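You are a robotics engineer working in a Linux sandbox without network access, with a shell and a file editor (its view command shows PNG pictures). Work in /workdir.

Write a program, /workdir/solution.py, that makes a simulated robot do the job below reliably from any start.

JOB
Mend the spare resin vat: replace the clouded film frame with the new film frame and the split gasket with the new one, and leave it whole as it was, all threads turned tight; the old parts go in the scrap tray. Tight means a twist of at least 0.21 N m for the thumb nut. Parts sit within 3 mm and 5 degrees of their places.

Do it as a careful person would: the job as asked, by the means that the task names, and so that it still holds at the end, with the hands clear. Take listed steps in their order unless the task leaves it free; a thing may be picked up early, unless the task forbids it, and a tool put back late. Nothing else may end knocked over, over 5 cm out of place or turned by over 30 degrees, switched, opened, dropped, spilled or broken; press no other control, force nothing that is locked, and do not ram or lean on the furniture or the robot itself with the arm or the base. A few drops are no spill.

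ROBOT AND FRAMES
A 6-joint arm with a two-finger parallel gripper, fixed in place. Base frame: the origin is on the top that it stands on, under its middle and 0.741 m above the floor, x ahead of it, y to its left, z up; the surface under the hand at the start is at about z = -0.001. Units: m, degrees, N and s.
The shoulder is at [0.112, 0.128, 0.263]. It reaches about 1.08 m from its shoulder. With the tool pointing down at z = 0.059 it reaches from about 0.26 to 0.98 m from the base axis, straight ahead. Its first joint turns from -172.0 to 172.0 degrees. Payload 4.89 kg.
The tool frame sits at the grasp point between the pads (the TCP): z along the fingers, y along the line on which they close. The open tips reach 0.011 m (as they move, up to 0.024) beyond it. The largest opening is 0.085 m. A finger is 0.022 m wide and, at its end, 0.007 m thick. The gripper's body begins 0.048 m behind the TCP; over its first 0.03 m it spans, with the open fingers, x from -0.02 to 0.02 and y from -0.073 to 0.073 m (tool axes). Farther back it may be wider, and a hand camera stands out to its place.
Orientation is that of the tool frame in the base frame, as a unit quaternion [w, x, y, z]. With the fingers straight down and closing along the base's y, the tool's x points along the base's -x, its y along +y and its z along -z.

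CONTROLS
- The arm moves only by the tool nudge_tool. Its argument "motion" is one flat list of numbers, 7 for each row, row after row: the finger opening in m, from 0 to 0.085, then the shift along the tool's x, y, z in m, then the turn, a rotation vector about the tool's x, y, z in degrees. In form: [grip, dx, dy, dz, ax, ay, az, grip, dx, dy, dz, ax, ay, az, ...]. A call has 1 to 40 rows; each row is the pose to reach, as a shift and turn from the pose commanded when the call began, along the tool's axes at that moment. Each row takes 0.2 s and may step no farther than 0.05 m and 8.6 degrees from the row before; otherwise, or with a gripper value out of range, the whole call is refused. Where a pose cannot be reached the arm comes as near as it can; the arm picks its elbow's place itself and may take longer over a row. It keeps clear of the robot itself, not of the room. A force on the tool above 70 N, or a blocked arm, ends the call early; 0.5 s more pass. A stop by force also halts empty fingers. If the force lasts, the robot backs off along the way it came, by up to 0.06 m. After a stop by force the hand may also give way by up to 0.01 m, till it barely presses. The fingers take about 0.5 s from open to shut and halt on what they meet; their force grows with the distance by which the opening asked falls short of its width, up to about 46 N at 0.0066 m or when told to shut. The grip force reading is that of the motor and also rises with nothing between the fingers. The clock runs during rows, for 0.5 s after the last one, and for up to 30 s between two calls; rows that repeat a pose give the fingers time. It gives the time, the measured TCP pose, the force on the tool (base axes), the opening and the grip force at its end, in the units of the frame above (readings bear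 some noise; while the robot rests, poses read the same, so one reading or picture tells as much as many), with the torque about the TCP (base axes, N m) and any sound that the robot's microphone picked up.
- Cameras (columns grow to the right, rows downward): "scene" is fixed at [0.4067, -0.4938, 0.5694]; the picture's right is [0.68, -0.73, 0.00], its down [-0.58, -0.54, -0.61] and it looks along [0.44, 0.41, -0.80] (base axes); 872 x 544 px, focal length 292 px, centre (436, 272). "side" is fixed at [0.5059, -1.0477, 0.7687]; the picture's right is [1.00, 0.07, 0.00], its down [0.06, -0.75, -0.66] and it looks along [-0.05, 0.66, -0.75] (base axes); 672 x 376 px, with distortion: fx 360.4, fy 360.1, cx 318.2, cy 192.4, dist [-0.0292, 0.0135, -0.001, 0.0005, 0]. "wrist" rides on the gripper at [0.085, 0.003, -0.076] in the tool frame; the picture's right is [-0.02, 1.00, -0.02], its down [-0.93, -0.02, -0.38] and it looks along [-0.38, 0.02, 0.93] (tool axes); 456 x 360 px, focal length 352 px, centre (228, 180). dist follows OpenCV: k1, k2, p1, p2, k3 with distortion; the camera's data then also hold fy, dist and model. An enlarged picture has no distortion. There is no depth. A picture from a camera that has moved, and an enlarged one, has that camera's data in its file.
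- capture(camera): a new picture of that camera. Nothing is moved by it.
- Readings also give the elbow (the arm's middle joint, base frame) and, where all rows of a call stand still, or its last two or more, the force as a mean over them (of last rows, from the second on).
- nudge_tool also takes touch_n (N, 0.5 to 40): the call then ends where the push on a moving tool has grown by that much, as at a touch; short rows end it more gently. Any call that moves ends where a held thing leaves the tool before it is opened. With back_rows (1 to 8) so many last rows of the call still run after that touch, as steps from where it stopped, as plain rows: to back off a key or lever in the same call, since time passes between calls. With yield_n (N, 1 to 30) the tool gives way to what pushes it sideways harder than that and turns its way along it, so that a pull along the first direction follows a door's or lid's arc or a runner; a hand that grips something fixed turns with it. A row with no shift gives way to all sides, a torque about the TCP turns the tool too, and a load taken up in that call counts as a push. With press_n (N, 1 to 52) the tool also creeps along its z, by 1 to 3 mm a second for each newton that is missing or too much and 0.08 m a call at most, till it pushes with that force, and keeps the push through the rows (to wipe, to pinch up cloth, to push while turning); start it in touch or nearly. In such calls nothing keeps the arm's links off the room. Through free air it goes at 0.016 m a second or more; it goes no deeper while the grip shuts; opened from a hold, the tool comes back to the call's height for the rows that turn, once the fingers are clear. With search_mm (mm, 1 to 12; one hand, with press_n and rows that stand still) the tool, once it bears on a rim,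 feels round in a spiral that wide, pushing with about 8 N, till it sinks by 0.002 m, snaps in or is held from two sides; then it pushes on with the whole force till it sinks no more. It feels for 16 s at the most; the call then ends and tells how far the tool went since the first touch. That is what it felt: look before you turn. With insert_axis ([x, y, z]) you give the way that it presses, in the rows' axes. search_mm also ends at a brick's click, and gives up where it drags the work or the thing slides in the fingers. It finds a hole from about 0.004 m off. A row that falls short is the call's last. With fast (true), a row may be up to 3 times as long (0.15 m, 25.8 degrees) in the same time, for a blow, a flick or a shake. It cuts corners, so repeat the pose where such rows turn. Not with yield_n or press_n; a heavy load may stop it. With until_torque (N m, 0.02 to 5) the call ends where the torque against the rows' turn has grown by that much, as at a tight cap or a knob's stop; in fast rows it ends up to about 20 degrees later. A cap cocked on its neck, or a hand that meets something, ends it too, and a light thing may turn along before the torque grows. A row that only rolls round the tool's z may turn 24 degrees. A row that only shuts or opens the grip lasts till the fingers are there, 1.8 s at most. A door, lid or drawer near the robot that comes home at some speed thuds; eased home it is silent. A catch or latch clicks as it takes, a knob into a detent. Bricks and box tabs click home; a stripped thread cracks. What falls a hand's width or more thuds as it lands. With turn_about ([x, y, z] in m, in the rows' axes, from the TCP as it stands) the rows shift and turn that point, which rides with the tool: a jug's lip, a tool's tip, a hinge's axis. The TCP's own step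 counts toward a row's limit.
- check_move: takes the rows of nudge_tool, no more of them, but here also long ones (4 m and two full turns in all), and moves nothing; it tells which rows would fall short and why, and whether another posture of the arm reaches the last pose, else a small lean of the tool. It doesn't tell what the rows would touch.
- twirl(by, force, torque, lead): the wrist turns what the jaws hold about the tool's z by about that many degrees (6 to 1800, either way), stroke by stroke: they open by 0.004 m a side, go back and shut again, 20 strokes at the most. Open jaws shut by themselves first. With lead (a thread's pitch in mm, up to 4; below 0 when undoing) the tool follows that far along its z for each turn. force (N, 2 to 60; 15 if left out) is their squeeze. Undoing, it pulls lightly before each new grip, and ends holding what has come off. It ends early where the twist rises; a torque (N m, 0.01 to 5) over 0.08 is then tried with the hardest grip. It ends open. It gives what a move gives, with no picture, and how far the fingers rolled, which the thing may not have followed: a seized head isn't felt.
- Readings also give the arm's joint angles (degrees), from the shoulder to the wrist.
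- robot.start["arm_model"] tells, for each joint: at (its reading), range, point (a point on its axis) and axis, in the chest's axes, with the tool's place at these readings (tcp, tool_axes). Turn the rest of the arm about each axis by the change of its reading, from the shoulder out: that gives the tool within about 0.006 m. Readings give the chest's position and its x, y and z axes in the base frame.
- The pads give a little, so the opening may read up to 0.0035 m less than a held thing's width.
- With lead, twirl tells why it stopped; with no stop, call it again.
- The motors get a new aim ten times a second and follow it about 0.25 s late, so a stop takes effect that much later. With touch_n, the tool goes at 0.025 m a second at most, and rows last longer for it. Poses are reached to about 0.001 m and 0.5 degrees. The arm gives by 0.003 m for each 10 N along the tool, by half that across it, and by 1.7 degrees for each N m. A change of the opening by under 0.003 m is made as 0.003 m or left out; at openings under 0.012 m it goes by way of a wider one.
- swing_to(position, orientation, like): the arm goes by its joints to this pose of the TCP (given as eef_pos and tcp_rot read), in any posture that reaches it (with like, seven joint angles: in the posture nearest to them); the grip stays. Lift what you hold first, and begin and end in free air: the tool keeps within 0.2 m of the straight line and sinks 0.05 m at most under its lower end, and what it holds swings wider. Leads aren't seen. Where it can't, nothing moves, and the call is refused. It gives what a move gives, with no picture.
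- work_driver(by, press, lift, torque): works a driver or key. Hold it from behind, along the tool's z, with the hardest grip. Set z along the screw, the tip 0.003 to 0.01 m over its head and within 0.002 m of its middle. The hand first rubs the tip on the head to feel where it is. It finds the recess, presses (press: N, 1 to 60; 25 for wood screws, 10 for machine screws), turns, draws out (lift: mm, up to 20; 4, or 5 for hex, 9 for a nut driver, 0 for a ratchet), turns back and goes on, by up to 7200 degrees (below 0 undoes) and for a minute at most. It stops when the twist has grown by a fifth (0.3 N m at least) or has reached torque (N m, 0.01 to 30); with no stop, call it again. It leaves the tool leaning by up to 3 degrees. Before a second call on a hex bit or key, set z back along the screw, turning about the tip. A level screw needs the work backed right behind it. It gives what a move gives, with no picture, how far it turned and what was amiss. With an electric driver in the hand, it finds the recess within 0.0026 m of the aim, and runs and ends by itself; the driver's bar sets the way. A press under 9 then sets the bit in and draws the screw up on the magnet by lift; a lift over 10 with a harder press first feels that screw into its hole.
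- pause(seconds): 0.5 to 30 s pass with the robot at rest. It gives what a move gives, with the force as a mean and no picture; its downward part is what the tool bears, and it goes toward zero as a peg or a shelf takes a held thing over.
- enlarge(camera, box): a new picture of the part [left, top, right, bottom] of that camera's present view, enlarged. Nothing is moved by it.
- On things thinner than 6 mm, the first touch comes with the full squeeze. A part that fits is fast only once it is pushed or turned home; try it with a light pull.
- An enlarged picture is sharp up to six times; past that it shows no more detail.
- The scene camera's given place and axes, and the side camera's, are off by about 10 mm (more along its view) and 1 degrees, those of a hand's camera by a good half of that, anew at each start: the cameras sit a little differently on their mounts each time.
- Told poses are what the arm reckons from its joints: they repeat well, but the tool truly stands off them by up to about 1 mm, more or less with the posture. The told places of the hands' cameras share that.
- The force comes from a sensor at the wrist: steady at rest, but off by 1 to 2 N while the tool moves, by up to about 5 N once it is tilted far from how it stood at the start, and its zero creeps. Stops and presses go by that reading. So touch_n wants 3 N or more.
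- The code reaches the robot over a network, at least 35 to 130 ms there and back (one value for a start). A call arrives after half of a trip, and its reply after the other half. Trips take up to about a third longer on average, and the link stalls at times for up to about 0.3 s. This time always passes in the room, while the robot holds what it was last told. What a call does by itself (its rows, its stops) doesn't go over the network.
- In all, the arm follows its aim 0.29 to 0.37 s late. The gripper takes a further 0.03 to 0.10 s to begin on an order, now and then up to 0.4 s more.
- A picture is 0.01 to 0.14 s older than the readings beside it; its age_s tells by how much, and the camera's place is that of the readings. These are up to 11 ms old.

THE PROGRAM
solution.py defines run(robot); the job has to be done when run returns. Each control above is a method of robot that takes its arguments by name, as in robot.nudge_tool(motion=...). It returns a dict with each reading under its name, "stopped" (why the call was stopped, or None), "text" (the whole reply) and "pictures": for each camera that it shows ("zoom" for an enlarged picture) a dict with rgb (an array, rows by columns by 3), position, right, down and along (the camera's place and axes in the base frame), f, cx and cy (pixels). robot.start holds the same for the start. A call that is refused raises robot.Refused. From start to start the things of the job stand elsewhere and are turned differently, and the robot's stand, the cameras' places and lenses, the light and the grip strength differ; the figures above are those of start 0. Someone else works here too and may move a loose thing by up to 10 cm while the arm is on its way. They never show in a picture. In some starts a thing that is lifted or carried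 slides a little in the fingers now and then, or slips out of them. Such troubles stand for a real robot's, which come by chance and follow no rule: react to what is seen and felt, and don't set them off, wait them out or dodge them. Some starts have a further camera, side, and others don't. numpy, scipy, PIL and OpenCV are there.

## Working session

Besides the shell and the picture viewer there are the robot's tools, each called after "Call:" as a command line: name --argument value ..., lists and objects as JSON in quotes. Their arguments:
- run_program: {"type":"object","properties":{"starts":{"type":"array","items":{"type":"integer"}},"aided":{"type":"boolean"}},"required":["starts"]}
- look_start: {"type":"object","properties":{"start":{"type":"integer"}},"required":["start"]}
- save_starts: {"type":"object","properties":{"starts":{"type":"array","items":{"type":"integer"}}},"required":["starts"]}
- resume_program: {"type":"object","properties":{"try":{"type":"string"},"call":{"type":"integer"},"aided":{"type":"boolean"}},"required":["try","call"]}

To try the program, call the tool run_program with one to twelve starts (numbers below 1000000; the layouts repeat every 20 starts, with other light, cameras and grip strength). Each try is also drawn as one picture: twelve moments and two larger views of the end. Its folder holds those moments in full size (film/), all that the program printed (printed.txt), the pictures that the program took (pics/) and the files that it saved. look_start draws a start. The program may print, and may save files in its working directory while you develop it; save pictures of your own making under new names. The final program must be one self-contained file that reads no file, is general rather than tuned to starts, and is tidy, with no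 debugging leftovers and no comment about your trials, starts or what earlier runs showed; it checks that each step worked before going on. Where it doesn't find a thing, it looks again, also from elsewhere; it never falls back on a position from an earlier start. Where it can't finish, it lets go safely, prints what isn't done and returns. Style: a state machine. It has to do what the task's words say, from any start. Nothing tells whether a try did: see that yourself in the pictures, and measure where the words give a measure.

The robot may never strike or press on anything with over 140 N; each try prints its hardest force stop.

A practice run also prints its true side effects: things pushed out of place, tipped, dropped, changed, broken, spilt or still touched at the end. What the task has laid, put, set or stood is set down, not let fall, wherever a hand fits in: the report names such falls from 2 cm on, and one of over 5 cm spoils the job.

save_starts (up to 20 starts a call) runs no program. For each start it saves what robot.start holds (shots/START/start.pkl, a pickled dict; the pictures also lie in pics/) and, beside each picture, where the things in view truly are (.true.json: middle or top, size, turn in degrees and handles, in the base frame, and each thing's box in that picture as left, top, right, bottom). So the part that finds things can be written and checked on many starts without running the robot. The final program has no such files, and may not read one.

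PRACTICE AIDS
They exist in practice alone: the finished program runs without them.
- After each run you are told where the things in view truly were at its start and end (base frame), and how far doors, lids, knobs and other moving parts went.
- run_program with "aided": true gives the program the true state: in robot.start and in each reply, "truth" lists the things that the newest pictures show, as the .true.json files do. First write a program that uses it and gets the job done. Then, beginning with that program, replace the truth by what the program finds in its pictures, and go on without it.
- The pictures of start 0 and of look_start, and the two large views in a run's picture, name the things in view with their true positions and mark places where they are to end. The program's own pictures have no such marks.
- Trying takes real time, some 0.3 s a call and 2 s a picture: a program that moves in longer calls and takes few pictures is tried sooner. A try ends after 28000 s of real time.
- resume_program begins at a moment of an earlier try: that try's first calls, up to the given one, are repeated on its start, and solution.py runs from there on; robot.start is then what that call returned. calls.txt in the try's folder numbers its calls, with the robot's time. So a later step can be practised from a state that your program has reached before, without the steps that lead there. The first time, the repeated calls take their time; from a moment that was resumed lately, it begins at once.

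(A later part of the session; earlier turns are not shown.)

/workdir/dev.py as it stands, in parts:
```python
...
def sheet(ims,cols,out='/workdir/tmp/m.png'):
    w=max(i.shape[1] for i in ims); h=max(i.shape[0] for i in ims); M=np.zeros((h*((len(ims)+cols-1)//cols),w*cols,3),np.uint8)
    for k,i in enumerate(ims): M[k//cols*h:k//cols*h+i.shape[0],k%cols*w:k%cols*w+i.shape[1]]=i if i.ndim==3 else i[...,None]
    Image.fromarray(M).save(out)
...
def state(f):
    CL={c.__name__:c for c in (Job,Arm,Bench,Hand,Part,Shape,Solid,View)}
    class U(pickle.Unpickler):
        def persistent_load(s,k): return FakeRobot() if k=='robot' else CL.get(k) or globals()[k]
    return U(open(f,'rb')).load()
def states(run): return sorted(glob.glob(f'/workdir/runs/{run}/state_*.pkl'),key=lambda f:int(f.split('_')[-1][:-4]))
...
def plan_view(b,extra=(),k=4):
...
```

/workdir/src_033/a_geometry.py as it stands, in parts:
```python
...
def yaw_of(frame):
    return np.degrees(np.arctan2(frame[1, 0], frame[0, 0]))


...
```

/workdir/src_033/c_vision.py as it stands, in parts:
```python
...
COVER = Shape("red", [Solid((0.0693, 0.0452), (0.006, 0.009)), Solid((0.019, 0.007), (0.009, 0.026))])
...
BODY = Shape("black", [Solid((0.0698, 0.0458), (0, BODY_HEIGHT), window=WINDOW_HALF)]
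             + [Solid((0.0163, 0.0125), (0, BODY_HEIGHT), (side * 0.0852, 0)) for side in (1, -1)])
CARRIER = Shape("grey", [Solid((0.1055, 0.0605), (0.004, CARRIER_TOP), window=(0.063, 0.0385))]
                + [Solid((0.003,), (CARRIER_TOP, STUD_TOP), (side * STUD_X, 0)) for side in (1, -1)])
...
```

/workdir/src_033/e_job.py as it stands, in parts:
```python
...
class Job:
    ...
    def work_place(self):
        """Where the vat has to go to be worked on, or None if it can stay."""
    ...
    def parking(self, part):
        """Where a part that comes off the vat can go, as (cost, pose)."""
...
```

View /workdir/runs/033_start55/film.png

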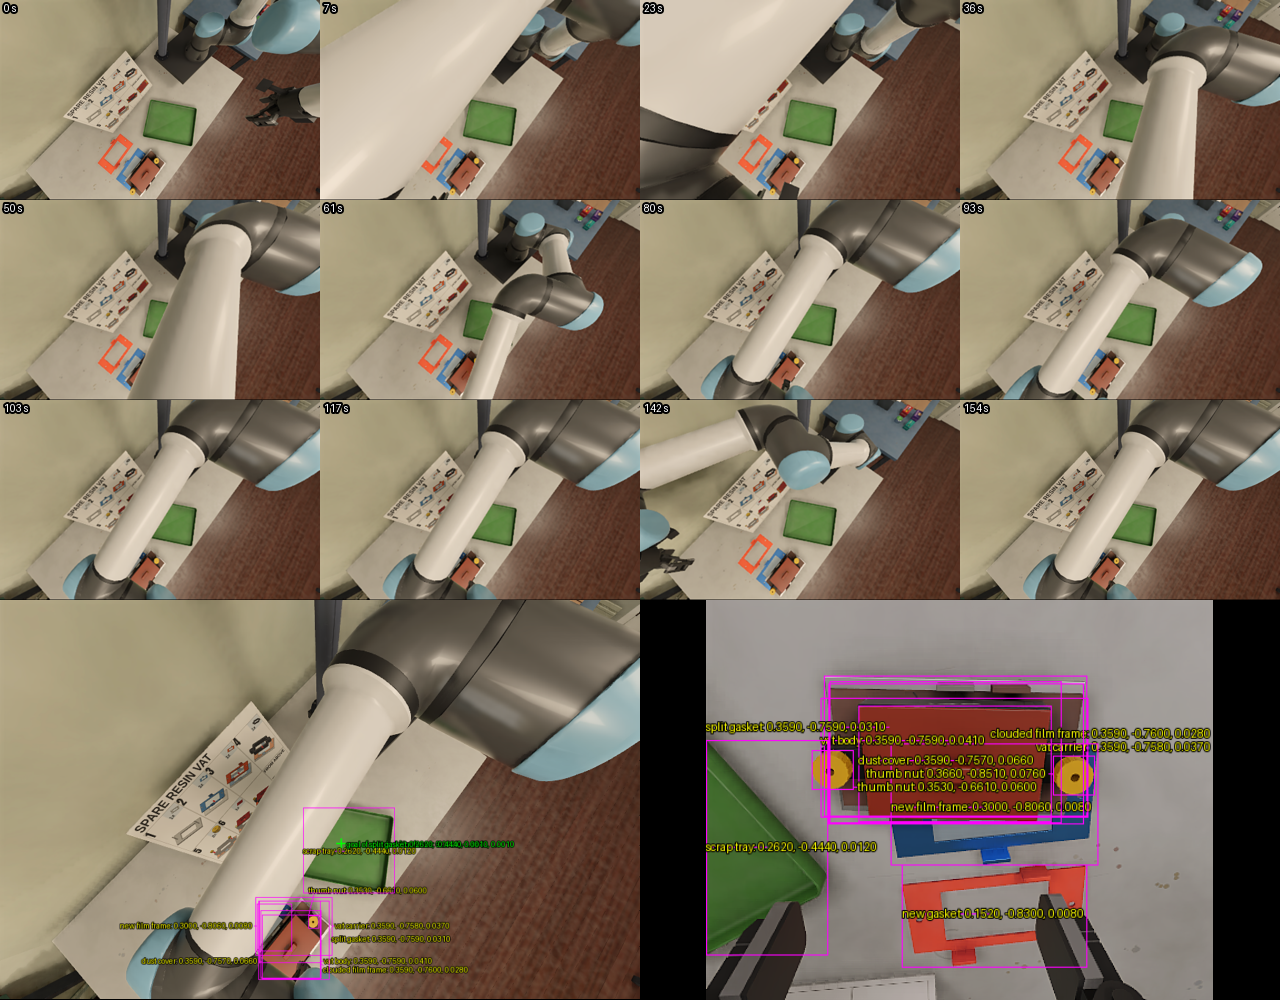

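```bash
cd /workdir && cat dev.py; cat py; ls runs/033_start55 | head -30
```

```text
import json,glob,os,sys,pickle,time
exec(''.join(open(f).read() for f in sorted(glob.glob('/workdir/src/*.py'))))
from PIL import Image
np.set_printoptions(suppress=True,precision=4,linewidth=200)
def load(f):
    p=json.load(open(f[:-4]+'.json')); p['rgb']=np.array(Image.open(f).convert('RGB')); v=View(p); v.file=f; v.raw=p['rgb']; return v
def layout(n):
    T={}
    for d in glob.glob('/workdir/shots/*'):
        if int(d.split('/')[-1])%20!=n%20: continue
        for f in glob.glob(d+'/pics/*.true.json'):
            for t in json.load(open(f))['things']:
                if 'centre' in t or t['name'] not in T: T[t['name']]=t
                if t['name']=='thumb nut': T.setdefault('nuts',set()).add(tuple(t['centre']))
    return T
def draw(v,items,k=3,crop=True):
    im=cv2.resize(v.raw,None,fx=k,fy=k,interpolation=cv2.INTER_CUBIC); allp=[]
    for shape,s,fr in items:
        pts=shape.edges(apply(inverse(fr),v.frame[:3,3])/s)[0]
        for p in v.project(apply(fr,s*pts)):
            q=(p+.5)*k-.5; cv2.circle(im,tuple(int(round(x)) for x in q),1,(0,255,0),-1); allp.append(q)
    if crop and allp:
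        a=np.maximum(np.min(allp,0)-20,0).astype(int); b=(np.max(allp,0)+20).astype(int); im=im[a[1]:b[1],a[0]:b[0]]
    return im
def sheet(ims,cols,out='/workdir/tmp/m.png'):
    w=max(i.shape[1] for i in ims); h=max(i.shape[0] for i in ims); M=np.zeros((h*((len(ims)+cols-1)//cols),w*cols,3),np.uint8)
    for k,i in enumerate(ims): M[k//cols*h:k//cols*h+i.shape[0],k%cols*w:k%cols*w+i.shape[1]]=i if i.ndim==3 else i[...,None]
    Image.fromarray(M).save(out)
def hide_fingers(v):
    # nominal mount, for offline use
    M=np.eye(4); M[:3]=np.array([[-0.02,1,-0.02],[-0.93,-0.02,-0.38],[-0.38,0.02,0.93],[0.085,0.003,-0.076]]).T
    tool=v.frame@inverse(M)
    for sd in(1,-1): v.hide(apply(tool,list(itertools.product((-.03,.022),(sd*.033,sd*.09),(-.03,.018)))))
    return v
def sides(shape,s,f,vs,reach=4):
    "median outward residual in mm for each straight run of the outline"
    D={}
    for v in vs:
        pts,edges,across,_=match_edges(shape,s,f,v,v.frame,reach)
        idx=cKDTree(shape.points).query(pts)[1]; nr=shape.normals[idx]
        p0=v.project(apply(f,s*pts)); g=np.sum((v.project(apply(f,s*(pts+.001*nr)))-p0)*across,1)
        for p,n,r in zip(pts,nr,np.sum((edges-p0)*across,1)/g):
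            key=('r',round(float(p[2]*1000),1)) if shape.round or 0.01<abs(n[0])<.99 else ('xy'[int(abs(n[1])>.5)],round(float(p@n*1000),1),round(float(p[2]*1000),1))
            D.setdefault(key,[]).append(r)
    return {k:(round(float(np.median(r)),2),len(r)) for k,r in sorted(D.items()) if len(r)>9}
def true_s(T): return (T['new gasket']['size'][0]+T['vat carrier']['size'][0]+T['dust cover']['size'][0]+T['vat carrier']['size'][1]+T['new gasket']['size'][1])/(.203+.2107+.1376+.1207+.117)
import io
class FakeRobot:
    class Refused(Exception): pass
def state(f):
    CL={c.__name__:c for c in (Job,Arm,Bench,Hand,Part,Shape,Solid,View)}
    class U(pickle.Unpickler):
        def persistent_load(s,k): return FakeRobot() if k=='robot' else CL.get(k) or globals()[k]
    return U(open(f,'rb')).load()
def states(run): return sorted(glob.glob(f'/workdir/runs/{run}/state_*.pkl'),key=lambda f:int(f.split('_')[-1][:-4]))
def wrists(run,E=None):
    vs=[hide_fingers(load(f)) for f in sorted(glob.glob(f'/workdir/runs/{run}/pics/*wrist.png'),key=lambda f:int(os.path.basename(f).split('_')[0]))[1:]]
    if E is not None:
        for v in vs: v.frame=v.frame@E
    return vs
def case(f):
    c=pickle.load(open(f,'rb')); vs=[]
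    for rgb,valid,frame,lens in c['views']:
        v=View.__new__(View); v.rgb=rgb.astype(np.float32); v.valid=valid.astype(np.float32); v.frame=frame; v.lens=lens; v.raw=np.clip(v.rgb*200,0,255).astype(np.uint8); vs.append(v)
    R=FakeRobot(); R.start=pickle.load(open('/workdir/shots/10/start.pkl','rb')); b=Bench(R,Arm(R)); b.scale=c['scale']; b.table=c['table']
    for p,pl in zip(b.parts,c['places']): p.place=pl
    b.stack=[b.parts[i] for i in c['stack']]
    return b,b.parts[c['i']],vs,c
def cases(pat): return sorted(glob.glob(f'/workdir/runs/{pat}/case_*.pkl'),key=lambda f:(f.split('/')[-2],int(f.split('_')[-1][:-4])))
def cerr(b,part,place,t):
    if place is None or t is None: return None
    return np.append((apply(place,(0,0,b.scale*part.shape.height/2))-t['centre'])*1000,0 if part.shape.round else wrap(yaw_of(place)-t['yaw'],180)).round(1)
def plan_view(b,extra=(),k=4):
    im=cv2.resize(np.uint8((b.open_table>0)*200+30),None,fx=k,fy=k,interpolation=0); im=np.dstack([im]*3)
    P=lambda p:np.round(((np.array(p)-b.map[0,0])[...,:2]/MAP_CELL+.5)*k).astype(np.int32)
    C=dict(red=(255,60,0),blue=(0,80,255),black=(0,0,0),grey=(120,120,120),yellow=(200,160,0),brown=(120,80,0))
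    for sh,pl,c in [(p.shape,p.place,C[p.shape.colour]) for p in b.parts]+[(s,p,(0,170,0)) for s,p in extra]:
        for q in P(apply(pl,b.scale*sh.points)): cv2.circle(im,tuple(q.tolist()),1,c,-1)
    for r in (.36,.9,1.0): cv2.circle(im,tuple(P(SHOULDER).tolist()),int(r/MAP_CELL*k),(0,200,200))
    return im[::-1][20*k:-20*k,20*k:-20*k].copy()
#!/bin/bash
PYTHONPATH=$PYTHONPATH:/workdir exec python3 "$@"
calls.txt
case_102.pkl
case_114.pkl
case_126.pkl
case_78.pkl
case_90.pkl
film
film.png
log.txt
pics
printed.txt
solution.py
state_0.pkl
state_104.pkl
state_116.pkl
state_68.pkl
state_80.pkl
state_92.pkl
```

```bash
cd /workdir && cat > tmp/p55.py <<'E'
from dev import *
j=state('runs/033_start55/state_80.pkl'); b=j.bench
wp=j.work_place(); print(wp)
pk=j.parking(b.cover); print(len(pk),[(round(c,1),p[:2,3],round(yaw_of(p))) for c,p in pk])
pb=j.parking(b.body); print(len(pb))
ims=[plan_view(b,[(CARRIER,wp)]*(wp is not None)+[(COVER,p) for c,p in pk[:3]]+[(BODY,p) for c,p in pb[:1]])]
j=state(states('029_start15')[1]); b=j.bench
wp=j.work_place();pk=j.parking(b.cover);pb=j.parking(b.body);print(len(pk),len(pb))
ims+=[plan_view(b,[(CARRIER,wp)]+[(COVER,p) for c,p in pk[:3]]+[(BODY,p) for c,p in pb[:1]])]
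sheet(ims,2)
E
./py tmp/p55.py
```

```text
[[-0.0697 -0.9976  0.      0.4148]
 [ 0.9976 -0.0697  0.     -0.6564]
 [ 0.      0.      1.     -0.0042]
 [ 0.      0.      0.      1.    ]]
16 [(np.float64(14.7), array([ 0.0598, -0.9964]), 114), (np.float64(15.2), array([ 0.4448, -0.9614]), 94), (np.float64(15.4), array([ 0.2698, -1.0064]), -176), (np.float64(15.4), array([ 0.3048, -1.0014]), -176), (np.float64(15.5), array([ 0.3348, -0.9964]), -176), (np.float64(15.5), array([ 0.2398, -1.0114]), -176), (np.float64(15.5), array([ 0.4048, -0.9714]), 29), (np.float64(15.6), array([ 0.2698, -1.0314]), 94), (np.float64(15.6), array([ 0.3048, -1.0264]), 94), (np.float64(15.7), array([ 0.4248, -0.9714]), 74), (np.float64(15.7), array([ 0.3348, -1.0214]), 94), (np.float64(15.7), array([ 0.2398, -1.0364]), 94), (np.float64(15.9), array([ 0.0648, -1.0064]), 159), (np.float64(16.0), array([ 0.4098, -0.9764]), 54), (np.float64(16.0), array([ 0.3048, -1.0164]), 29), (np.float64(16.0), array([ 0.2748, -1.0214]), 29)]
16
16 16
```

View /workdir/tmp/m.png

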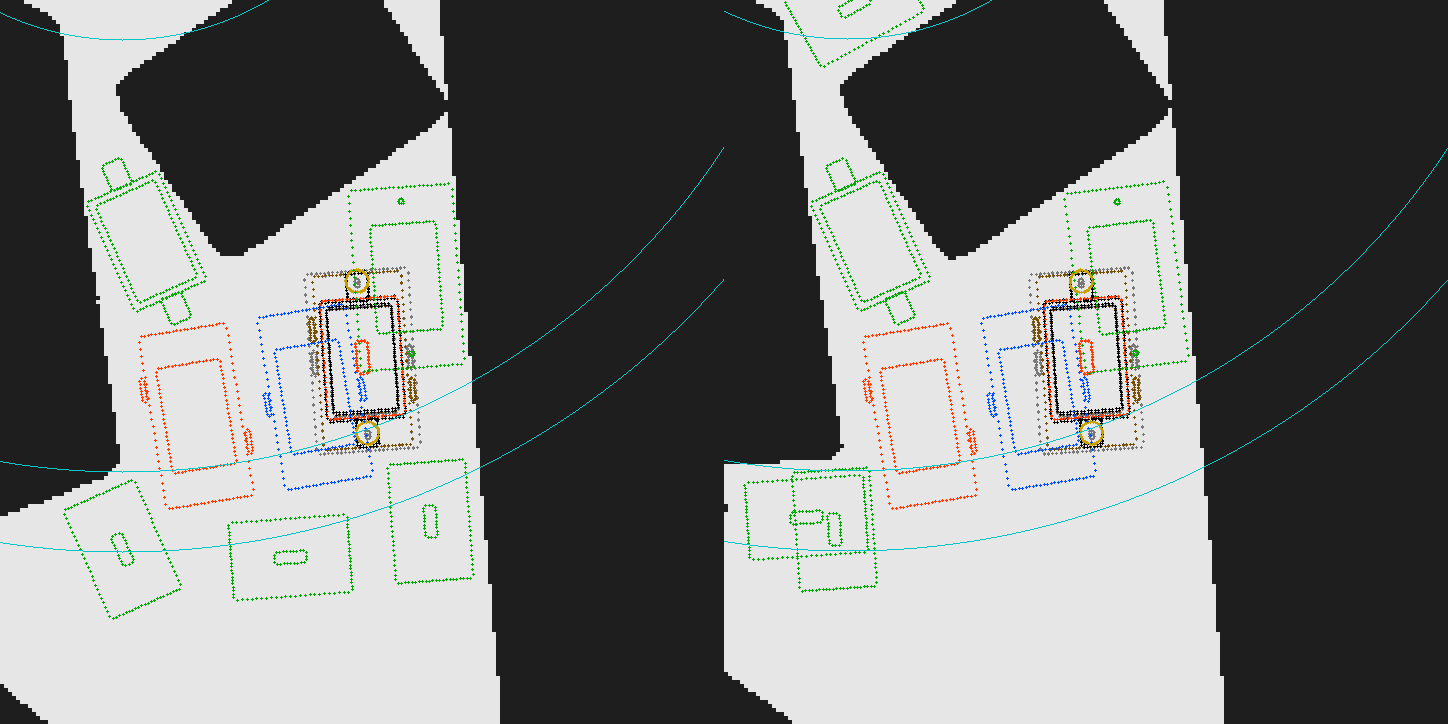

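View /workdir/runs/033_start52/film.png

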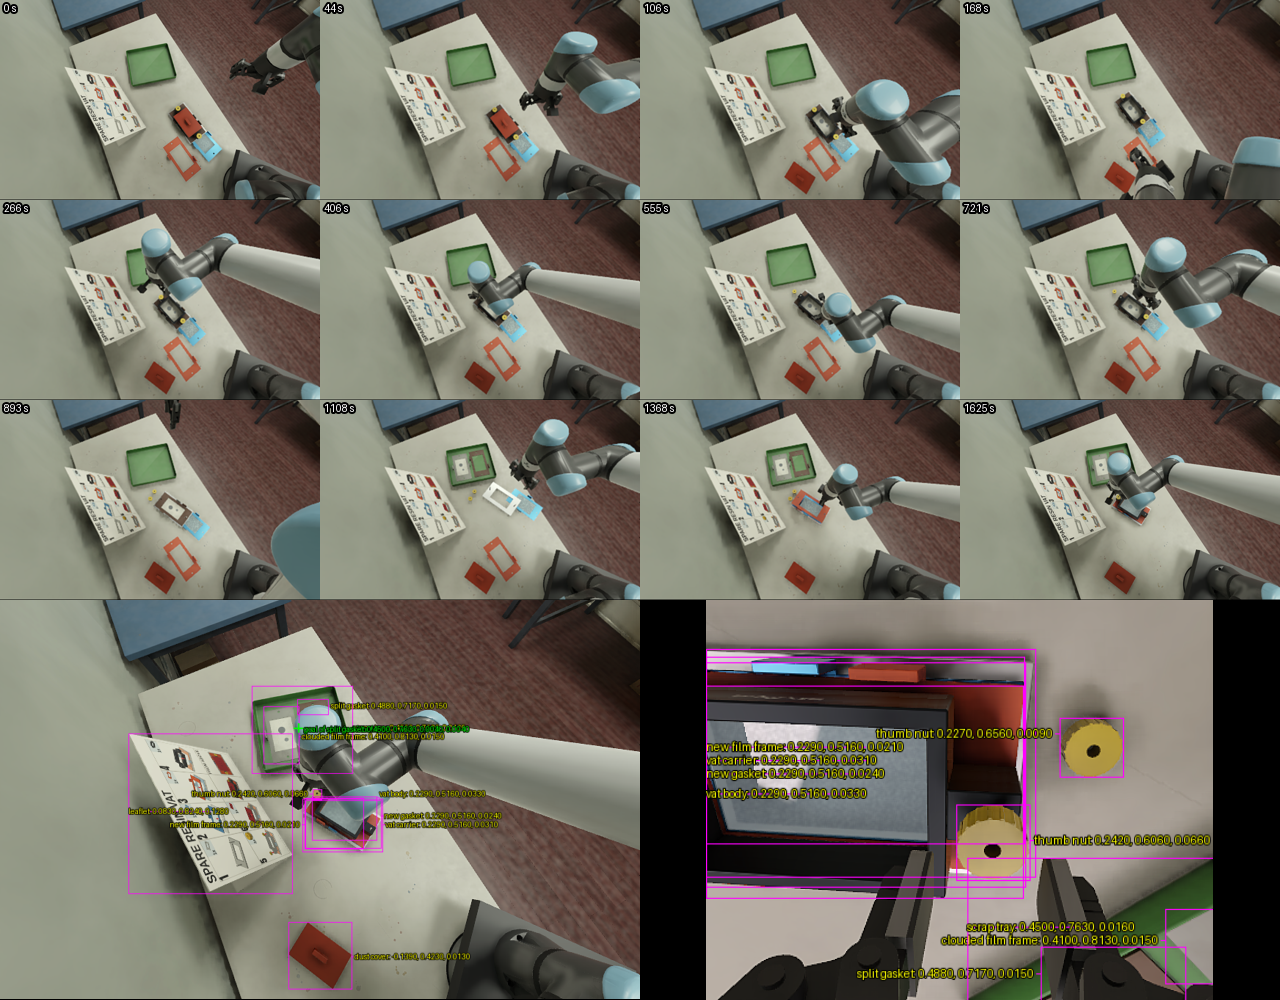

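```bash
cd /workdir && ./lf 033_start52 0 1219 | cut -c1-200 | grep -v RECOVER | head -170
```

```text
[0 0s] STATE look the bench over
[70 57s] survey s 1.0122 table 0.0029 E (0.5,0.3,8.3 y-0.2 t0.5) leaflet [0.0498 0.7341 0.1484] [] [] 
 carrier (170.4,412.1,2.9 y60.6 t5.6) 
 dust cover (166.6,414.0,46.2 y60.6 t5.6) 
 new frame (116.9,294.8,2.9 y63.7 t0.0) 
 new gasket (-8.5,351.9,2.9 y60.1 t0.0) 
[70 57s] STATE take the cover off
[80 71s] found dust cover (167.1,413.9,46.2 y60.8 t5.3) 
[82 71s] plan dust cover grip (-0.0,-0.0,37.2 y180.0 t0.0) goal (-139.6,422.1,2.9 y80.8 t0.0) strain [0.0, np.float64(0.05)]
[84 76s] . n 13 [0.165, 0.4155, 0.1214] j6 0.1 F [-0.1, 0.3, 0.4] T [-0.02, -0.04, 0.01] w 0.024 
[85 77s] . n 1 [0.1622, 0.4177, 0.1132] j6 0.4 F [0.2, 0.2, 0.7] T [-0.02, 0.01, -0.01] w 0.024 
[86 80s] . n 8 {'touch_n': 6} [0.1645, 0.4158, 0.0833] j6 0.0 F [-0.1, -0.6, 0.1] T [0.08, -0.03, 0.01] w 0.024 
[87 81s] . n 1 [0.1645, 0.4158, 0.0834] j6 0.2 F [0.68, -0.56, 0.64] T [0.26, 0.09, -0.02] w 0.0135 
[88 84s] . n 10 {'touch_n': 7} [0.1613, 0.4173, 0.1203] j6 0.7 F [-0.2, -0.6, -1.2] T [0.08, -0.05, -0.01] w 0.0135 
[90 88s] . n 16 [-0.1401, 0.4218, 0.1211] j6 17.9 F [-0.1, 0.0, -0.5] T [0.0, -0.02, 0.0] w 0.0135 
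[91 93s] . n 22 {'touch_n': 4} [-0.1394, 0.4217, 0.042] j6 17.9 F [-0.3, 0.1, 0.4] T [-0.06, -0.09, 0.01] w 0.0135 TOUCH r22
[92 94s] . n 3 {'touch_n': 4} [-0.1395, 0.4216, 0.042] j6 17.8 F [-0.2, 0.1, -0.5] T [0.02, -0.04, -0.01] w 0.0135 TOUCH r2
[92 94s] lowered dust cover 2.0
[93 95s] . n 1 [-0.1394, 0.4216, 0.042] j6 17.8 F [-0.11, -0.15, 0.22] T [0.07, -0.03, 0.0] w 0.0243 
[94 97s] . n 3 [-0.1396, 0.4213, 0.1133] j6 17.8 F [0.0, -0.3, -0.2] T [0.05, -0.01, -0.02] w 0.0243 
[94 97s] STATE stand the vat free
[101 108s] found vat body (168.9,413.4,19.5 y61.1 t3.8) 
[103 108s] plan vat body grip (-45.5,-42.0,42.7 y180.0 t0.0) goal (215.4,502.1,19.1 y60.6 t0.0) strain [0.0, 0.0]
[105 112s] . n 12 [0.1808, 0.3541, 0.129] j6 -8.1 F [0.0, 0.0, 0.3] T [-0.01, -0.01, 0.0] w 0.0192 
[106 113s] . n 1 [0.1789, 0.3556, 0.0949] j6 -7.7 F [0.3, 0.2, 0.5] T [-0.02, 0.03, -0.01] w 0.0192 
[107 116s] . n 8 {'touch_n': 6} [0.1811, 0.355, 0.067] j6 -8.0 F [0.8, -0.2, 1.5] T [-0.05, 0.12, -0.02] w 0.0192 TOUCH r8
[108 117s] . n 1 {'touch_n': 6} [0.1809, 0.3547, 0.0669] j6 -8.3 F [0.6, 0.3, -0.7] T [-0.03, 0.05, -0.03] w 0.0192 TOUCH r1
[109 119s] . n 1 [0.1809, 0.3552, 0.0665] j6 -8.0 F [0.59, -0.77, 0.41] T [-0.22, 0.0, -0.04] w 0.0089 
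[110 121s] . n 8 [0.1832, 0.3745, 0.1062] j6 -1.4 F [-0.3, -0.6, -14.6] T [-0.3, -0.15, 0.07] w 0.0089 
[111 126s] . n 15 [0.2284, 0.4651, 0.1064] j6 -0.6 F [-0.8, -1.2, -15.0] T [-0.33, -0.36, 0.01] w 0.0089 
[112 127s] . n 1 [0.2287, 0.4632, 0.103] j6 -1.3 F [0.0, -1.9, -13.1] T [-0.37, -0.33, -0.04] w 0.0089 
[113 128s] . n 1 [0.2288, 0.461, 0.0997] j6 -1.9 F [0.3, -2.3, -12.3] T [-0.35, -0.26, -0.03] w 0.0089 
[114 129s] . n 1 [0.2287, 0.4592, 0.0962] j6 -2.4 F [0.5, -2.0, -11.7] T [-0.19, -0.22, -0.03] w 0.0089 
[115 130s] . n 1 [0.2288, 0.4577, 0.0934] j6 -2.9 F [0.1, -1.8, -12.7] T [-0.41, -0.29, -0.03] w 0.0089 
[116 131s] . n 1 [0.229, 0.4563, 0.0895] j6 -3.6 F [-0.1, -1.9, -11.1] T [-0.2, -0.31, 0.0] w 0.0089 
[117 132s] . n 1 [0.2287, 0.4544, 0.0858] j6 -4.1 F [0.0, -0.2, -13.0] T [-0.25, -0.2, 0.03] w 0.0089 
[118 133s] . n 1 [0.2295, 0.4525, 0.0822] j6 -4.9 F [-0.6, 2.1, -14.3] T [-0.37, -0.25, 0.03] w 0.0089 
[119 134s] . n 1 [0.2293, 0.4503, 0.0787] j6 -5.4 F [-0.2, -0.5, -13.2] T [-0.28, -0.25, 0.02] w 0.0089 
[120 135s] . n 1 [0.2294, 0.4491, 0.0759] j6 -5.8 F [0.5, -1.7, -12.6] T [-0.2, -0.26, -0.04] w 0.0089 
[121 136s] . n 1 [0.2294, 0.4476, 0.0728] j6 -6.3 F [-0.8, -2.0, -12.3] T [-0.25, -0.3, 0.1] w 0.0089 
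[122 137s] . n 1 [0.2294, 0.4456, 0.0702] j6 -6.9 F [-0.3, 1.1, -9.1] T [-0.29, -0.21, -0.06] w 0.0089 
[123 138s] . n 1 [0.2295, 0.4448, 0.0684] j6 -7.5 F [-1.3, 3.5, -6.0] T [-0.65, -0.24, 0.04] w 0.0092 
[124 139s] . n 1 [0.2297, 0.4437, 0.0673] j6 -7.9 F [-1.0, 6.1, -3.5] T [-0.5, -0.43, -0.02] w 0.0092 
[125 141s] . n 1 [0.2303, 0.4434, 0.0682] j6 -7.5 F [-0.11, 0.13, -3.01] T [0.03, -0.01, -0.03] w 0.0205 
[126 142s] . n 2 [0.2295, 0.4418, 0.1113] j6 -8.0 F [0.1, -0.7, 0.2] T [0.11, 0.01, -0.02] w 0.0205 
[133 152s] found vat body (214.6,503.9,19.1 y61.2 t0.0) 
[200 182s] found new frame (162.3,386.3,2.9 y60.4 t0.0) 
[200 182s] STATE take the first nut off
[210 194s] found vat body (214.5,504.1,19.1 y61.7 t0.0) 
[217 203s] found thumb nut (257.9,583.7,52.5 y61.2 t0.0) 
[219 203s] plan thumb nut grip (-0.0,0.0,29.6 y90.0 t0.0) goal (257.9,583.7,52.5 y61.2 t0.0) strain [0.0, 0.0]
[221 209s] . n 22 [0.2573, 0.5822, 0.12] j6 72.5 F [-0.5, 0.3, -0.3] T [-0.03, -0.09, -0.01] w 0.0351 
[222 210s] . n 2 [0.2576, 0.5839, 0.1134] j6 87.5 F [-0.5, -0.2, 0.1] T [0.03, -0.08, 0.0] w 0.0351 
[223 211s] . n 1 [0.2577, 0.5837, 0.1123] j6 87.5 F [-0.3, 0.0, 0.3] T [0.0, -0.05, -0.01] w 0.0351 
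[224 213s] . n 8 {'touch_n': 6} [0.2579, 0.5836, 0.0818] j6 87.5 F [-0.6, 0.2, 0.3] T [-0.02, -0.08, 0.0] w 0.0351 
[225 214s] . n 1 [0.2583, 0.5841, 0.082] j6 87.5 F [0.23, 0.76, 0.77] T [0.08, -0.07, 0.0] w 0.0257 
[225 214s] swing [-168. 168.]
[226 216s] . n 1 [0.2583, 0.5841, 0.082] j6 87.5 F [-0.18, -0.06, 0.31] T [0.02, -0.06, 0.0] w 0.0365 
[227 217s] . n 4 [0.2584, 0.5841, 0.0819] j6 167.9 F [-0.2, -0.2, 0.6] T [0.02, -0.05, -0.02] w 0.0365 
[228 218s] . n 1 [0.258, 0.5845, 0.0819] j6 168.0 F [-1.8, 1.1, 1.0] T [-0.03, -0.13, -0.01] w 0.0267 
[229 222s] . n 15 [0.2586, 0.585, 0.0829] j6 -168.0 F [2.1, 4.3, -0.1] T [0.08, -0.14, -0.05] w 0.0248 
[230 223s] . p 0 {'seconds': 0.5} [0.2585, 0.5846, 0.0826] j6 -168.2 F [3.0, 3.55, -0.27] T [-0.04, -0.2, 0.0] w 0.0248 
[231 224s] . n 1 [0.2586, 0.5838, 0.0834] j6 -168.3 F [1.9, 2.4, -1.0] T [0.0, -0.2, -0.01] w 0.0248 
[232 225s] . p 0 {'seconds': 0.5} [0.2586, 0.5838, 0.0835] j6 -168.2 F [2.38, 1.69, -1.45] T [-0.06, -0.2, 0.0] w 0.0248 
[233 226s] . n 8 {'touch_n': 7} [0.2581, 0.5834, 0.0831] j6 -168.2 F [-0.7, 0.5, -5.3] T [-0.13, -0.08, -0.01] w 0.0248 TOUCH r3
[234 228s] . n 8 {'touch_n': 7} [0.2584, 0.5836, 0.0834] j6 -167.8 F [-0.9, 0.5, -4.8] T [-0.2, -0.17, 0.01] w 0.0243 TOUCH r3
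[235 229s] . n 1 {'touch_n': 10} [0.2575, 0.5839, 0.0835] j6 -167.9 F [0.8, 0.2, -7.4] T [-0.11, -0.43, 0.01] w 0.0248 
[235 229s] SETBACK take_off the thumb nut is held fast
[236 231s] . n 1 [0.2569, 0.585, 0.083] j6 -167.7 F [-0.2, 0.4, -1.12] T [0.02, -0.01, -0.04] w 0.0365 
[237 232s] . n 2 [0.2579, 0.5834, 0.1152] j6 -168.2 F [-0.3, 0.4, -0.1] T [-0.04, -0.06, -0.02] w 0.0365 
[237 232s] STATE take the first nut off
[261 263s] found vat body (210.9,508.2,19.4 y65.6 t3.5) 
[268 272s] found thumb nut (247.6,591.6,55.7 y0.0 t2.7) 
[270 272s] plan thumb nut grip (0.0,0.0,29.6 y0.0 t0.0) goal (247.6,591.6,55.7 y0.0 t2.7) strain [0.0, 0.0]
[272 275s] . n 4 [0.2461, 0.5917, 0.1134] j6 -119.1 F [-0.1, -0.3, -0.1] T [0.06, -0.01, -0.01] w 0.0351 
[273 276s] . n 1 [0.2451, 0.592, 0.1131] j6 -118.9 F [0.0, 0.2, 0.0] T [-0.01, 0.0, -0.02] w 0.0351 
[274 278s] . n 8 {'touch_n': 6} [0.2462, 0.5918, 0.0854] j6 -119.0 F [0.1, 0.0, 0.3] T [0.01, 0.01, 0.0] w 0.0351 
[275 279s] . n 1 [0.2458, 0.5924, 0.0855] j6 -119.0 F [-0.36, 1.38, 0.93] T [0.02, 0.05, -0.01] w 0.0243 
[275 279s] swing [-168. 168.]
[276 281s] . n 1 [0.2458, 0.5926, 0.0853] j6 -119.0 F [0.2, 0.44, 0.17] T [-0.02, 0.01, 0.0] w 0.0365 
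[277 284s] . n 13 [0.2463, 0.5915, 0.085] j6 168.2 F [-0.4, -0.2, 0.2] T [0.03, -0.06, -0.02] w 0.0365 
[278 285s] . n 1 [0.2466, 0.5915, 0.0849] j6 168.1 F [-3.6, 2.1, 0.3] T [0.14, -0.08, 0.01] w 0.0265 
[279 289s] . n 15 [0.248, 0.5917, 0.0854] j6 -168.0 F [1.3, 2.3, 0.0] T [-0.2, -0.06, -0.06] w 0.0243 
[280 290s] . p 0 {'seconds': 0.5} [0.2484, 0.5922, 0.0853] j6 -168.2 F [0.55, 2.55, 0.19] T [-0.1, -0.15, -0.01] w 0.0243 
[281 291s] . n 1 [0.2485, 0.5916, 0.0865] j6 -168.2 F [1.9, 2.9, -1.9] T [0.08, -0.16, 0.02] w 0.0243 
[282 292s] . p 0 {'seconds': 0.5} [0.2484, 0.5917, 0.0866] j6 -168.2 F [1.38, 3.08, -1.73] T [0.16, -0.2, 0.01] w 0.0243 
[283 293s] . n 7 {'touch_n': 7} [0.2475, 0.5918, 0.0889] j6 -168.2 F [1.0, 0.7, -4.7] T [0.09, 0.02, 0.04] w 0.0243 TOUCH r3
[284 295s] . n 7 {'touch_n': 7} [0.2478, 0.5919, 0.0891] j6 -168.2 F [2.0, 1.2, -5.2] T [0.04, 0.1, 0.03] w 0.0243 TOUCH r3
[285 296s] . n 1 {'touch_n': 10} [0.248, 0.5922, 0.0888] j6 -168.2 F [2.6, 3.0, -5.1] T [0.16, 0.07, 0.04] w 0.0243 
[285 296s] SETBACK take_off the thumb nut is held fast
[286 297s] . n 1 [0.2487, 0.5926, 0.0884] j6 -168.2 F [-0.17, 0.17, -1.0] T [0.02, -0.08, -0.01] w 0.0356 
[287 298s] . n 1 [0.2476, 0.5905, 0.114] j6 -168.2 F [-0.1, -0.3, -0.2] T [0.08, -0.01, -0.02] w 0.0356 
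[287 298s] STATE take the first nut off
[311 330s] found vat body (214.8,509.9,19.1 y66.4 t3.5) 
[318 339s] found thumb nut (250.1,593.9,56.8 y66.4 t2.9) 
[320 339s] plan thumb nut grip (-0.0,0.0,29.6 y90.0 t0.0) goal (250.1,593.9,56.8 y66.4 t2.9) strain [0.0, 0.0]
[322 345s] . n 22 [0.2478, 0.5921, 0.1204] j6 69.5 F [-0.2, 0.1, 1.0] T [0.0, -0.04, 0.0] w 0.0356 
[323 346s] . n 2 [0.2484, 0.5935, 0.1134] j6 84.7 F [-0.4, 0.0, 0.6] T [0.03, -0.06, -0.01] w 0.0356 
[324 347s] . n 1 [0.2471, 0.5941, 0.1134] j6 84.7 F [-0.6, -0.2, 0.3] T [0.05, -0.09, -0.02] w 0.0356 
[325 349s] . n 7 {'touch_n': 6} [0.2486, 0.594, 0.0861] j6 84.6 F [-0.9, 0.4, 0.7] T [-0.03, -0.13, -0.01] w 0.0356 
[326 350s] . n 1 [0.2489, 0.5943, 0.086] j6 84.5 F [-0.31, 1.23, 1.04] T [0.07, 0.02, 0.0] w 0.0265 
[326 350s] swing [-168. 168.]
[327 352s] . n 1 [0.249, 0.5943, 0.0858] j6 84.5 F [-0.92, 0.26, 0.31] T [0.01, -0.15, 0.0] w 0.0359 
[328 354s] . n 4 [0.249, 0.5943, 0.0859] j6 167.7 F [-0.7, 0.4, 0.1] T [-0.06, -0.08, -0.01] w 0.0359 
[329 356s] . n 1 [0.2497, 0.5939, 0.0861] j6 167.5 F [-3.0, 1.6, 0.2] T [0.09, -0.02, 0.02] w 0.0265 
[330 360s] . n 15 [0.2507, 0.5943, 0.086] j6 -167.9 F [0.2, 5.2, 0.2] T [0.06, -0.07, -0.01] w 0.0243 
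[331 361s] . p 0 {'seconds': 0.5} [0.2506, 0.5941, 0.0859] j6 -168.0 F [1.65, 3.42, -0.18] T [0.07, -0.07, 0.02] w 0.0243 
[332 362s] . n 1 [0.2502, 0.5938, 0.0875] j6 -168.0 F [1.5, 2.5, -4.6] T [0.19, -0.13, 0.02] w 0.0243 
[333 363s] . p 0 {'seconds': 0.5} [0.2502, 0.5938, 0.0875] j6 -168.0 F [1.47, 2.42, -3.82] T [0.11, -0.06, 0.03] w 0.0243 
[334 364s] . n 1 [0.2506, 0.5944, 0.0862] j6 -167.9 F [2.0, 3.2, -0.4] T [-0.07, -0.04, 0.01] w 0.0243 
[335 365s] . n 1 [0.2505, 0.5946, 0.0861] j6 -168.0 F [0.19, 0.74, -1.34] T [0.0, 0.01, -0.02] w 0.0359 
[336 369s] . n 15 [0.2504, 0.5939, 0.0869] j6 168.3 F [-0.4, 0.0, 0.0] T [0.01, -0.08, -0.02] w 0.0359 
[337 370s] . n 1 [0.2503, 0.594, 0.0869] j6 168.3 F [0.5, 1.0, 2.6] T [0.11, -0.03, 0.02] w 0.0265 
[338 374s] . n 15 [0.2499, 0.5935, 0.0874] j6 -167.9 F [-0.2, 1.4, 0.1] T [-0.2, -0.17, -0.05] w 0.0265 
[339 375s] . p 0 {'seconds': 0.5} [0.2496, 0.5937, 0.0872] j6 -168.0 F [-0.98, 1.42, 0.14] T [0.0, -0.02, -0.04] w 0.0265 
[340 376s] . n 1 [0.2494, 0.5934, 0.0879] j6 -168.1 F [-1.3, 0.5, -3.1] T [0.05, -0.07, 0.0] w 0.0265 
[341 378s] . p 0 {'seconds': 0.5} [0.2498, 0.5941, 0.0894] j6 -167.9 F [-1.64, 1.03, -3.67] T [-0.04, -0.18, -0.04] w 0.0265 
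[342 378s] . n 1 [0.2499, 0.5944, 0.0878] j6 -167.8 F [-0.6, 3.7, -4.9] T [-0.22, -0.08, -0.05] w 0.0265 
[343 380s] . n 1 [0.2495, 0.595, 0.0874] j6 -167.8 F [-0.59, 0.46, -1.22] T [-0.02, -0.1, -0.02] w 0.0367 
[344 384s] . n 15 [0.25, 0.5934, 0.0879] j6 167.7 F [-0.4, 0.8, -0.4] T [-0.12, -0.06, -0.03] w 0.0367 
[345 385s] . n 1 [0.2499, 0.5942, 0.0871] j6 167.7 F [-0.8, 4.1, 0.2] T [0.31, -0.05, 0.02] w 0.0243 
[346 389s] . n 15 [0.2491, 0.5927, 0.0874] j6 -167.7 F [-3.1, -1.7, 1.4] T [-0.24, 0.19, -0.05] w 0.0243 
[347 390s] . p 0 {'seconds': 0.5} [0.2495, 0.593, 0.0873] j6 -167.9 F [-1.75, -0.72, 0.84] T [-0.17, 0.03, -0.02] w 0.0243 
[348 391s] . n 1 [0.2497, 0.5928, 0.0888] j6 -167.9 F [-0.2, -1.0, -3.6] T [0.06, 0.0, 0.02] w 0.0243 
[349 392s] . p 0 {'seconds': 0.5} [0.2498, 0.5932, 0.0892] j6 -167.9 F [-0.19, -0.28, -3.11] T [0.06, -0.01, 0.01] w 0.0243 
[350 393s] . n 1 [0.2504, 0.5937, 0.088] j6 -167.9 F [1.3, 2.2, 0.4] T [-0.07, -0.05, 0.01] w 0.0243 
[351 394s] . n 1 [0.2496, 0.5934, 0.0888] j6 -167.8 F [-0.17, 0.6, -1.09] T [0.0, -0.06, -0.01] w 0.0365 
[352 398s] . n 15 [0.2499, 0.5935, 0.0886] j6 167.8 F [-0.6, 0.0, 0.1] T [0.02, -0.1, -0.01] w 0.0365 
[353 399s] . n 1 [0.2505, 0.5936, 0.0892] j6 167.9 F [1.6, 0.7, -0.4] T [0.06, -0.19, 0.02] w 0.0265 
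[354 403s] . n 15 [0.2498, 0.5916, 0.0892] j6 -168.0 F [-0.7, -6.0, -0.1] T [-0.44, -0.21, -0.08] w 0.0265 
[355 404s] . p 0 {'seconds': 0.5} [0.2497, 0.5922, 0.0892] j6 -168.1 F [-1.68, -5.58, 0.38] T [-0.24, -0.08, -0.06] w 0.0265 
[356 405s] . n 1 [0.2494, 0.5925, 0.0893] j6 -168.1 F [-2.4, -2.1, -4.9] T [-0.25, -0.2, -0.01] w 0.0265 
[357 406s] . p 0 {'seconds': 0.5} [0.2503, 0.594, 0.0908] j6 -168.0 F [-1.55, 1.59, -3.67] T [-0.03, -0.18, -0.03] w 0.0259 
[358 407s] . n 1 [0.2501, 0.5947, 0.0887] j6 -168.0 F [1.0, 3.5, 0.2] T [-0.04, -0.11, 0.01] w 0.0243 
[359 409s] . n 1 [0.2497, 0.5949, 0.0887] j6 -168.0 F [-0.32, -0.17, -0.49] T [0.16, -0.02, -0.01] w 0.0359 
[360 413s] . n 15 [0.25, 0.5942, 0.0897] j6 167.9 F [-0.8, 0.3, -0.2] T [-0.02, -0.14, -0.02] w 0.0359 
[361 414s] . n 1 [0.2498, 0.5949, 0.089] j6 167.9 F [-1.8, 3.8, -0.2] T [0.26, -0.12, 0.03] w 0.0243 
[362 418s] . n 15 [0.2492, 0.5924, 0.0891] j6 -167.6 F [-2.4, -1.7, 0.0] T [-0.34, -0.03, -0.06] w 0.0243 
[363 419s] . p 0 {'seconds': 0.5} [0.2497, 0.5931, 0.0891] j6 -167.8 F [-2.07, -1.85, -0.34] T [-0.22, -0.02, -0.01] w 0.0243 
[364 420s] . n 1 [0.2498, 0.5929, 0.0909] j6 -167.9 F [-1.2, -0.5, -1.1] T [0.07, -0.04, 0.01] w 0.0243 
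[365 421s] . p 0 {'seconds': 0.5} [0.25, 0.5933, 0.0912] j6 -167.9 F [-0.25, -0.51, -1.36] T [0.05, -0.05, 0.01] w 0.0243 
[366 422s] . n 6 {'touch_n': 7} [0.2503, 0.5936, 0.0919] j6 -167.9 F [1.0, 1.0, -5.1] T [-0.07, 0.01, 0.01] w 0.0243 TOUCH r3
[367 423s] . n 6 {'touch_n': 7} [0.25, 0.5935, 0.0919] j6 -167.8 F [-0.7, 0.0, -5.4] T [-0.07, -0.13, 0.03] w 0.0243 TOUCH r3
[368 424s] . n 1 {'touch_n': 10} [0.2502, 0.5938, 0.0915] j6 -167.9 F [0.6, 1.6, -5.3] T [-0.01, -0.13, 0.04] w 0.0243 
[368 424s] SETBACK take_off the thumb nut is held fast
[369 426s] . n 1 [0.2504, 0.5942, 0.0913] j6 -167.8 F [-0.74, -0.02, -0.63] T [0.04, -0.15, 0.01] w 0.0351 
[370 427s] . n 1 [0.2493, 0.5933, 0.1145] j6 -167.8 F [-1.3, -0.9, -0.1] T [0.13, -0.21, -0.01] w 0.0351 
[370 427s] STATE take the first nut off
[394 459s] found vat body (229.7,512.4,19.1 y72.6 t3.4) 
[401 468s] found thumb nut (255.8,599.4,61.2 y72.6 t3.2) 
[403 468s] plan thumb nut grip (-0.0,0.0,29.6 y90.0 t0.0) goal (255.8,599.4,61.2 y72.6 t3.2) strain [0.0, 0.0]
[405 474s] . n 22 [0.2535, 0.5972, 0.1235] j6 56.2 F [-0.3, -0.4, 0.3] T [0.04, -0.04, 0.01] w 0.0351 
[406 476s] . n 3 [0.2539, 0.5996, 0.1135] j6 78.3 F [-0.5, 0.1, 0.1] T [-0.03, -0.06, 0.0] w 0.0351 
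[407 477s] . n 1 [0.2531, 0.5994, 0.1137] j6 78.4 F [-0.3, -0.2, -0.1] T [0.02, -0.04, 0.0] w 0.0351 
[408 479s] . n 6 {'touch_n': 6} [0.2537, 0.5996, 0.0906] j6 78.3 F [-0.3, 0.7, 0.1] T [-0.09, -0.04, 0.0] w 0.0351 
[409 480s] . n 1 [0.2538, 0.5999, 0.0907] j6 78.3 F [-0.26, 1.44, 0.61] T [-0.03, -0.06, 0.0] w 0.0265 
[409 480s] swing [-168. 168.]
[410 481s] . n 1 [0.2542, 0.599, 0.0907] j6 78.2 F [-0.64, 0.22, 0.01] T [-0.05, -0.1, -0.01] w 0.0359 
[411 483s] . n 4 [0.254, 0.5991, 0.0905] j6 168.0 F [-0.3, -0.3, 0.2] T [0.06, -0.04, -0.01] w 0.0359 
[412 485s] . n 1 [0.2549, 0.5993, 0.0905] j6 167.9 F [-4.3, -1.8, 1.4] T [0.08, -0.11, 0.01] w 0.0265 
[413 488s] . n 15 [0.2552, 0.5993, 0.0913] j6 -168.1 F [-3.5, -1.2, 0.8] T [-0.06, -0.01, -0.01] w 0.0265 
[414 490s] . p 0 {'seconds': 0.5} [0.2557, 0.5998, 0.0914] j6 -167.9 F [-2.37, -0.14, 0.41] T [0.03, -0.16, 0.01] w 0.0265 
[415 490s] . n 1 [0.2558, 0.5991, 0.094] j6 -167.9 F [-1.0, 0.1, -0.1] T [0.0, -0.11, -0.01] w 0.0265 
[416 492s] . p 0 {'seconds': 0.5} [0.2557, 0.5992, 0.0939] j6 -167.9 F [-1.94, 0.8, 0.54] T [0.38, 0.48, 0.01] w 0.0265 
[417 493s] . n 5 {'touch_n': 7} [0.2549, 0.5993, 0.1131] j6 -167.8 F [-0.6, -0.5, 0.0] T [0.08, -0.08, -0.02] w 0.0265 
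[418 493s] plan thumb nut grip (-0.0,0.0,29.6 y90.0 t0.0) goal (280.4,652.1,2.9 y3.6 t0.0) strain [np.float64(0.9), 0.0]
[420 500s] . n 22 [0.2673, 0.6259, 0.113] j6 -8.1 F [-0.6, -0.5, 0.0] T [0.06, -0.1, -0.01] w 0.0265 
[421 505s] . n 21 [0.281, 0.6525, 0.1137] j6 146.5 F [-0.9, -0.3, 0.2] T [0.05, -0.14, 0.0] w 0.0265 
[422 510s] . n 22 {'touch_n': 4} [0.2807, 0.6527, 0.0306] j6 146.5 F [-0.5, 0.2, 1.1] T [0.0, -0.06, 0.0] w 0.0259 TOUCH r22
[422 510s] lowered thumb nut -1.9
```

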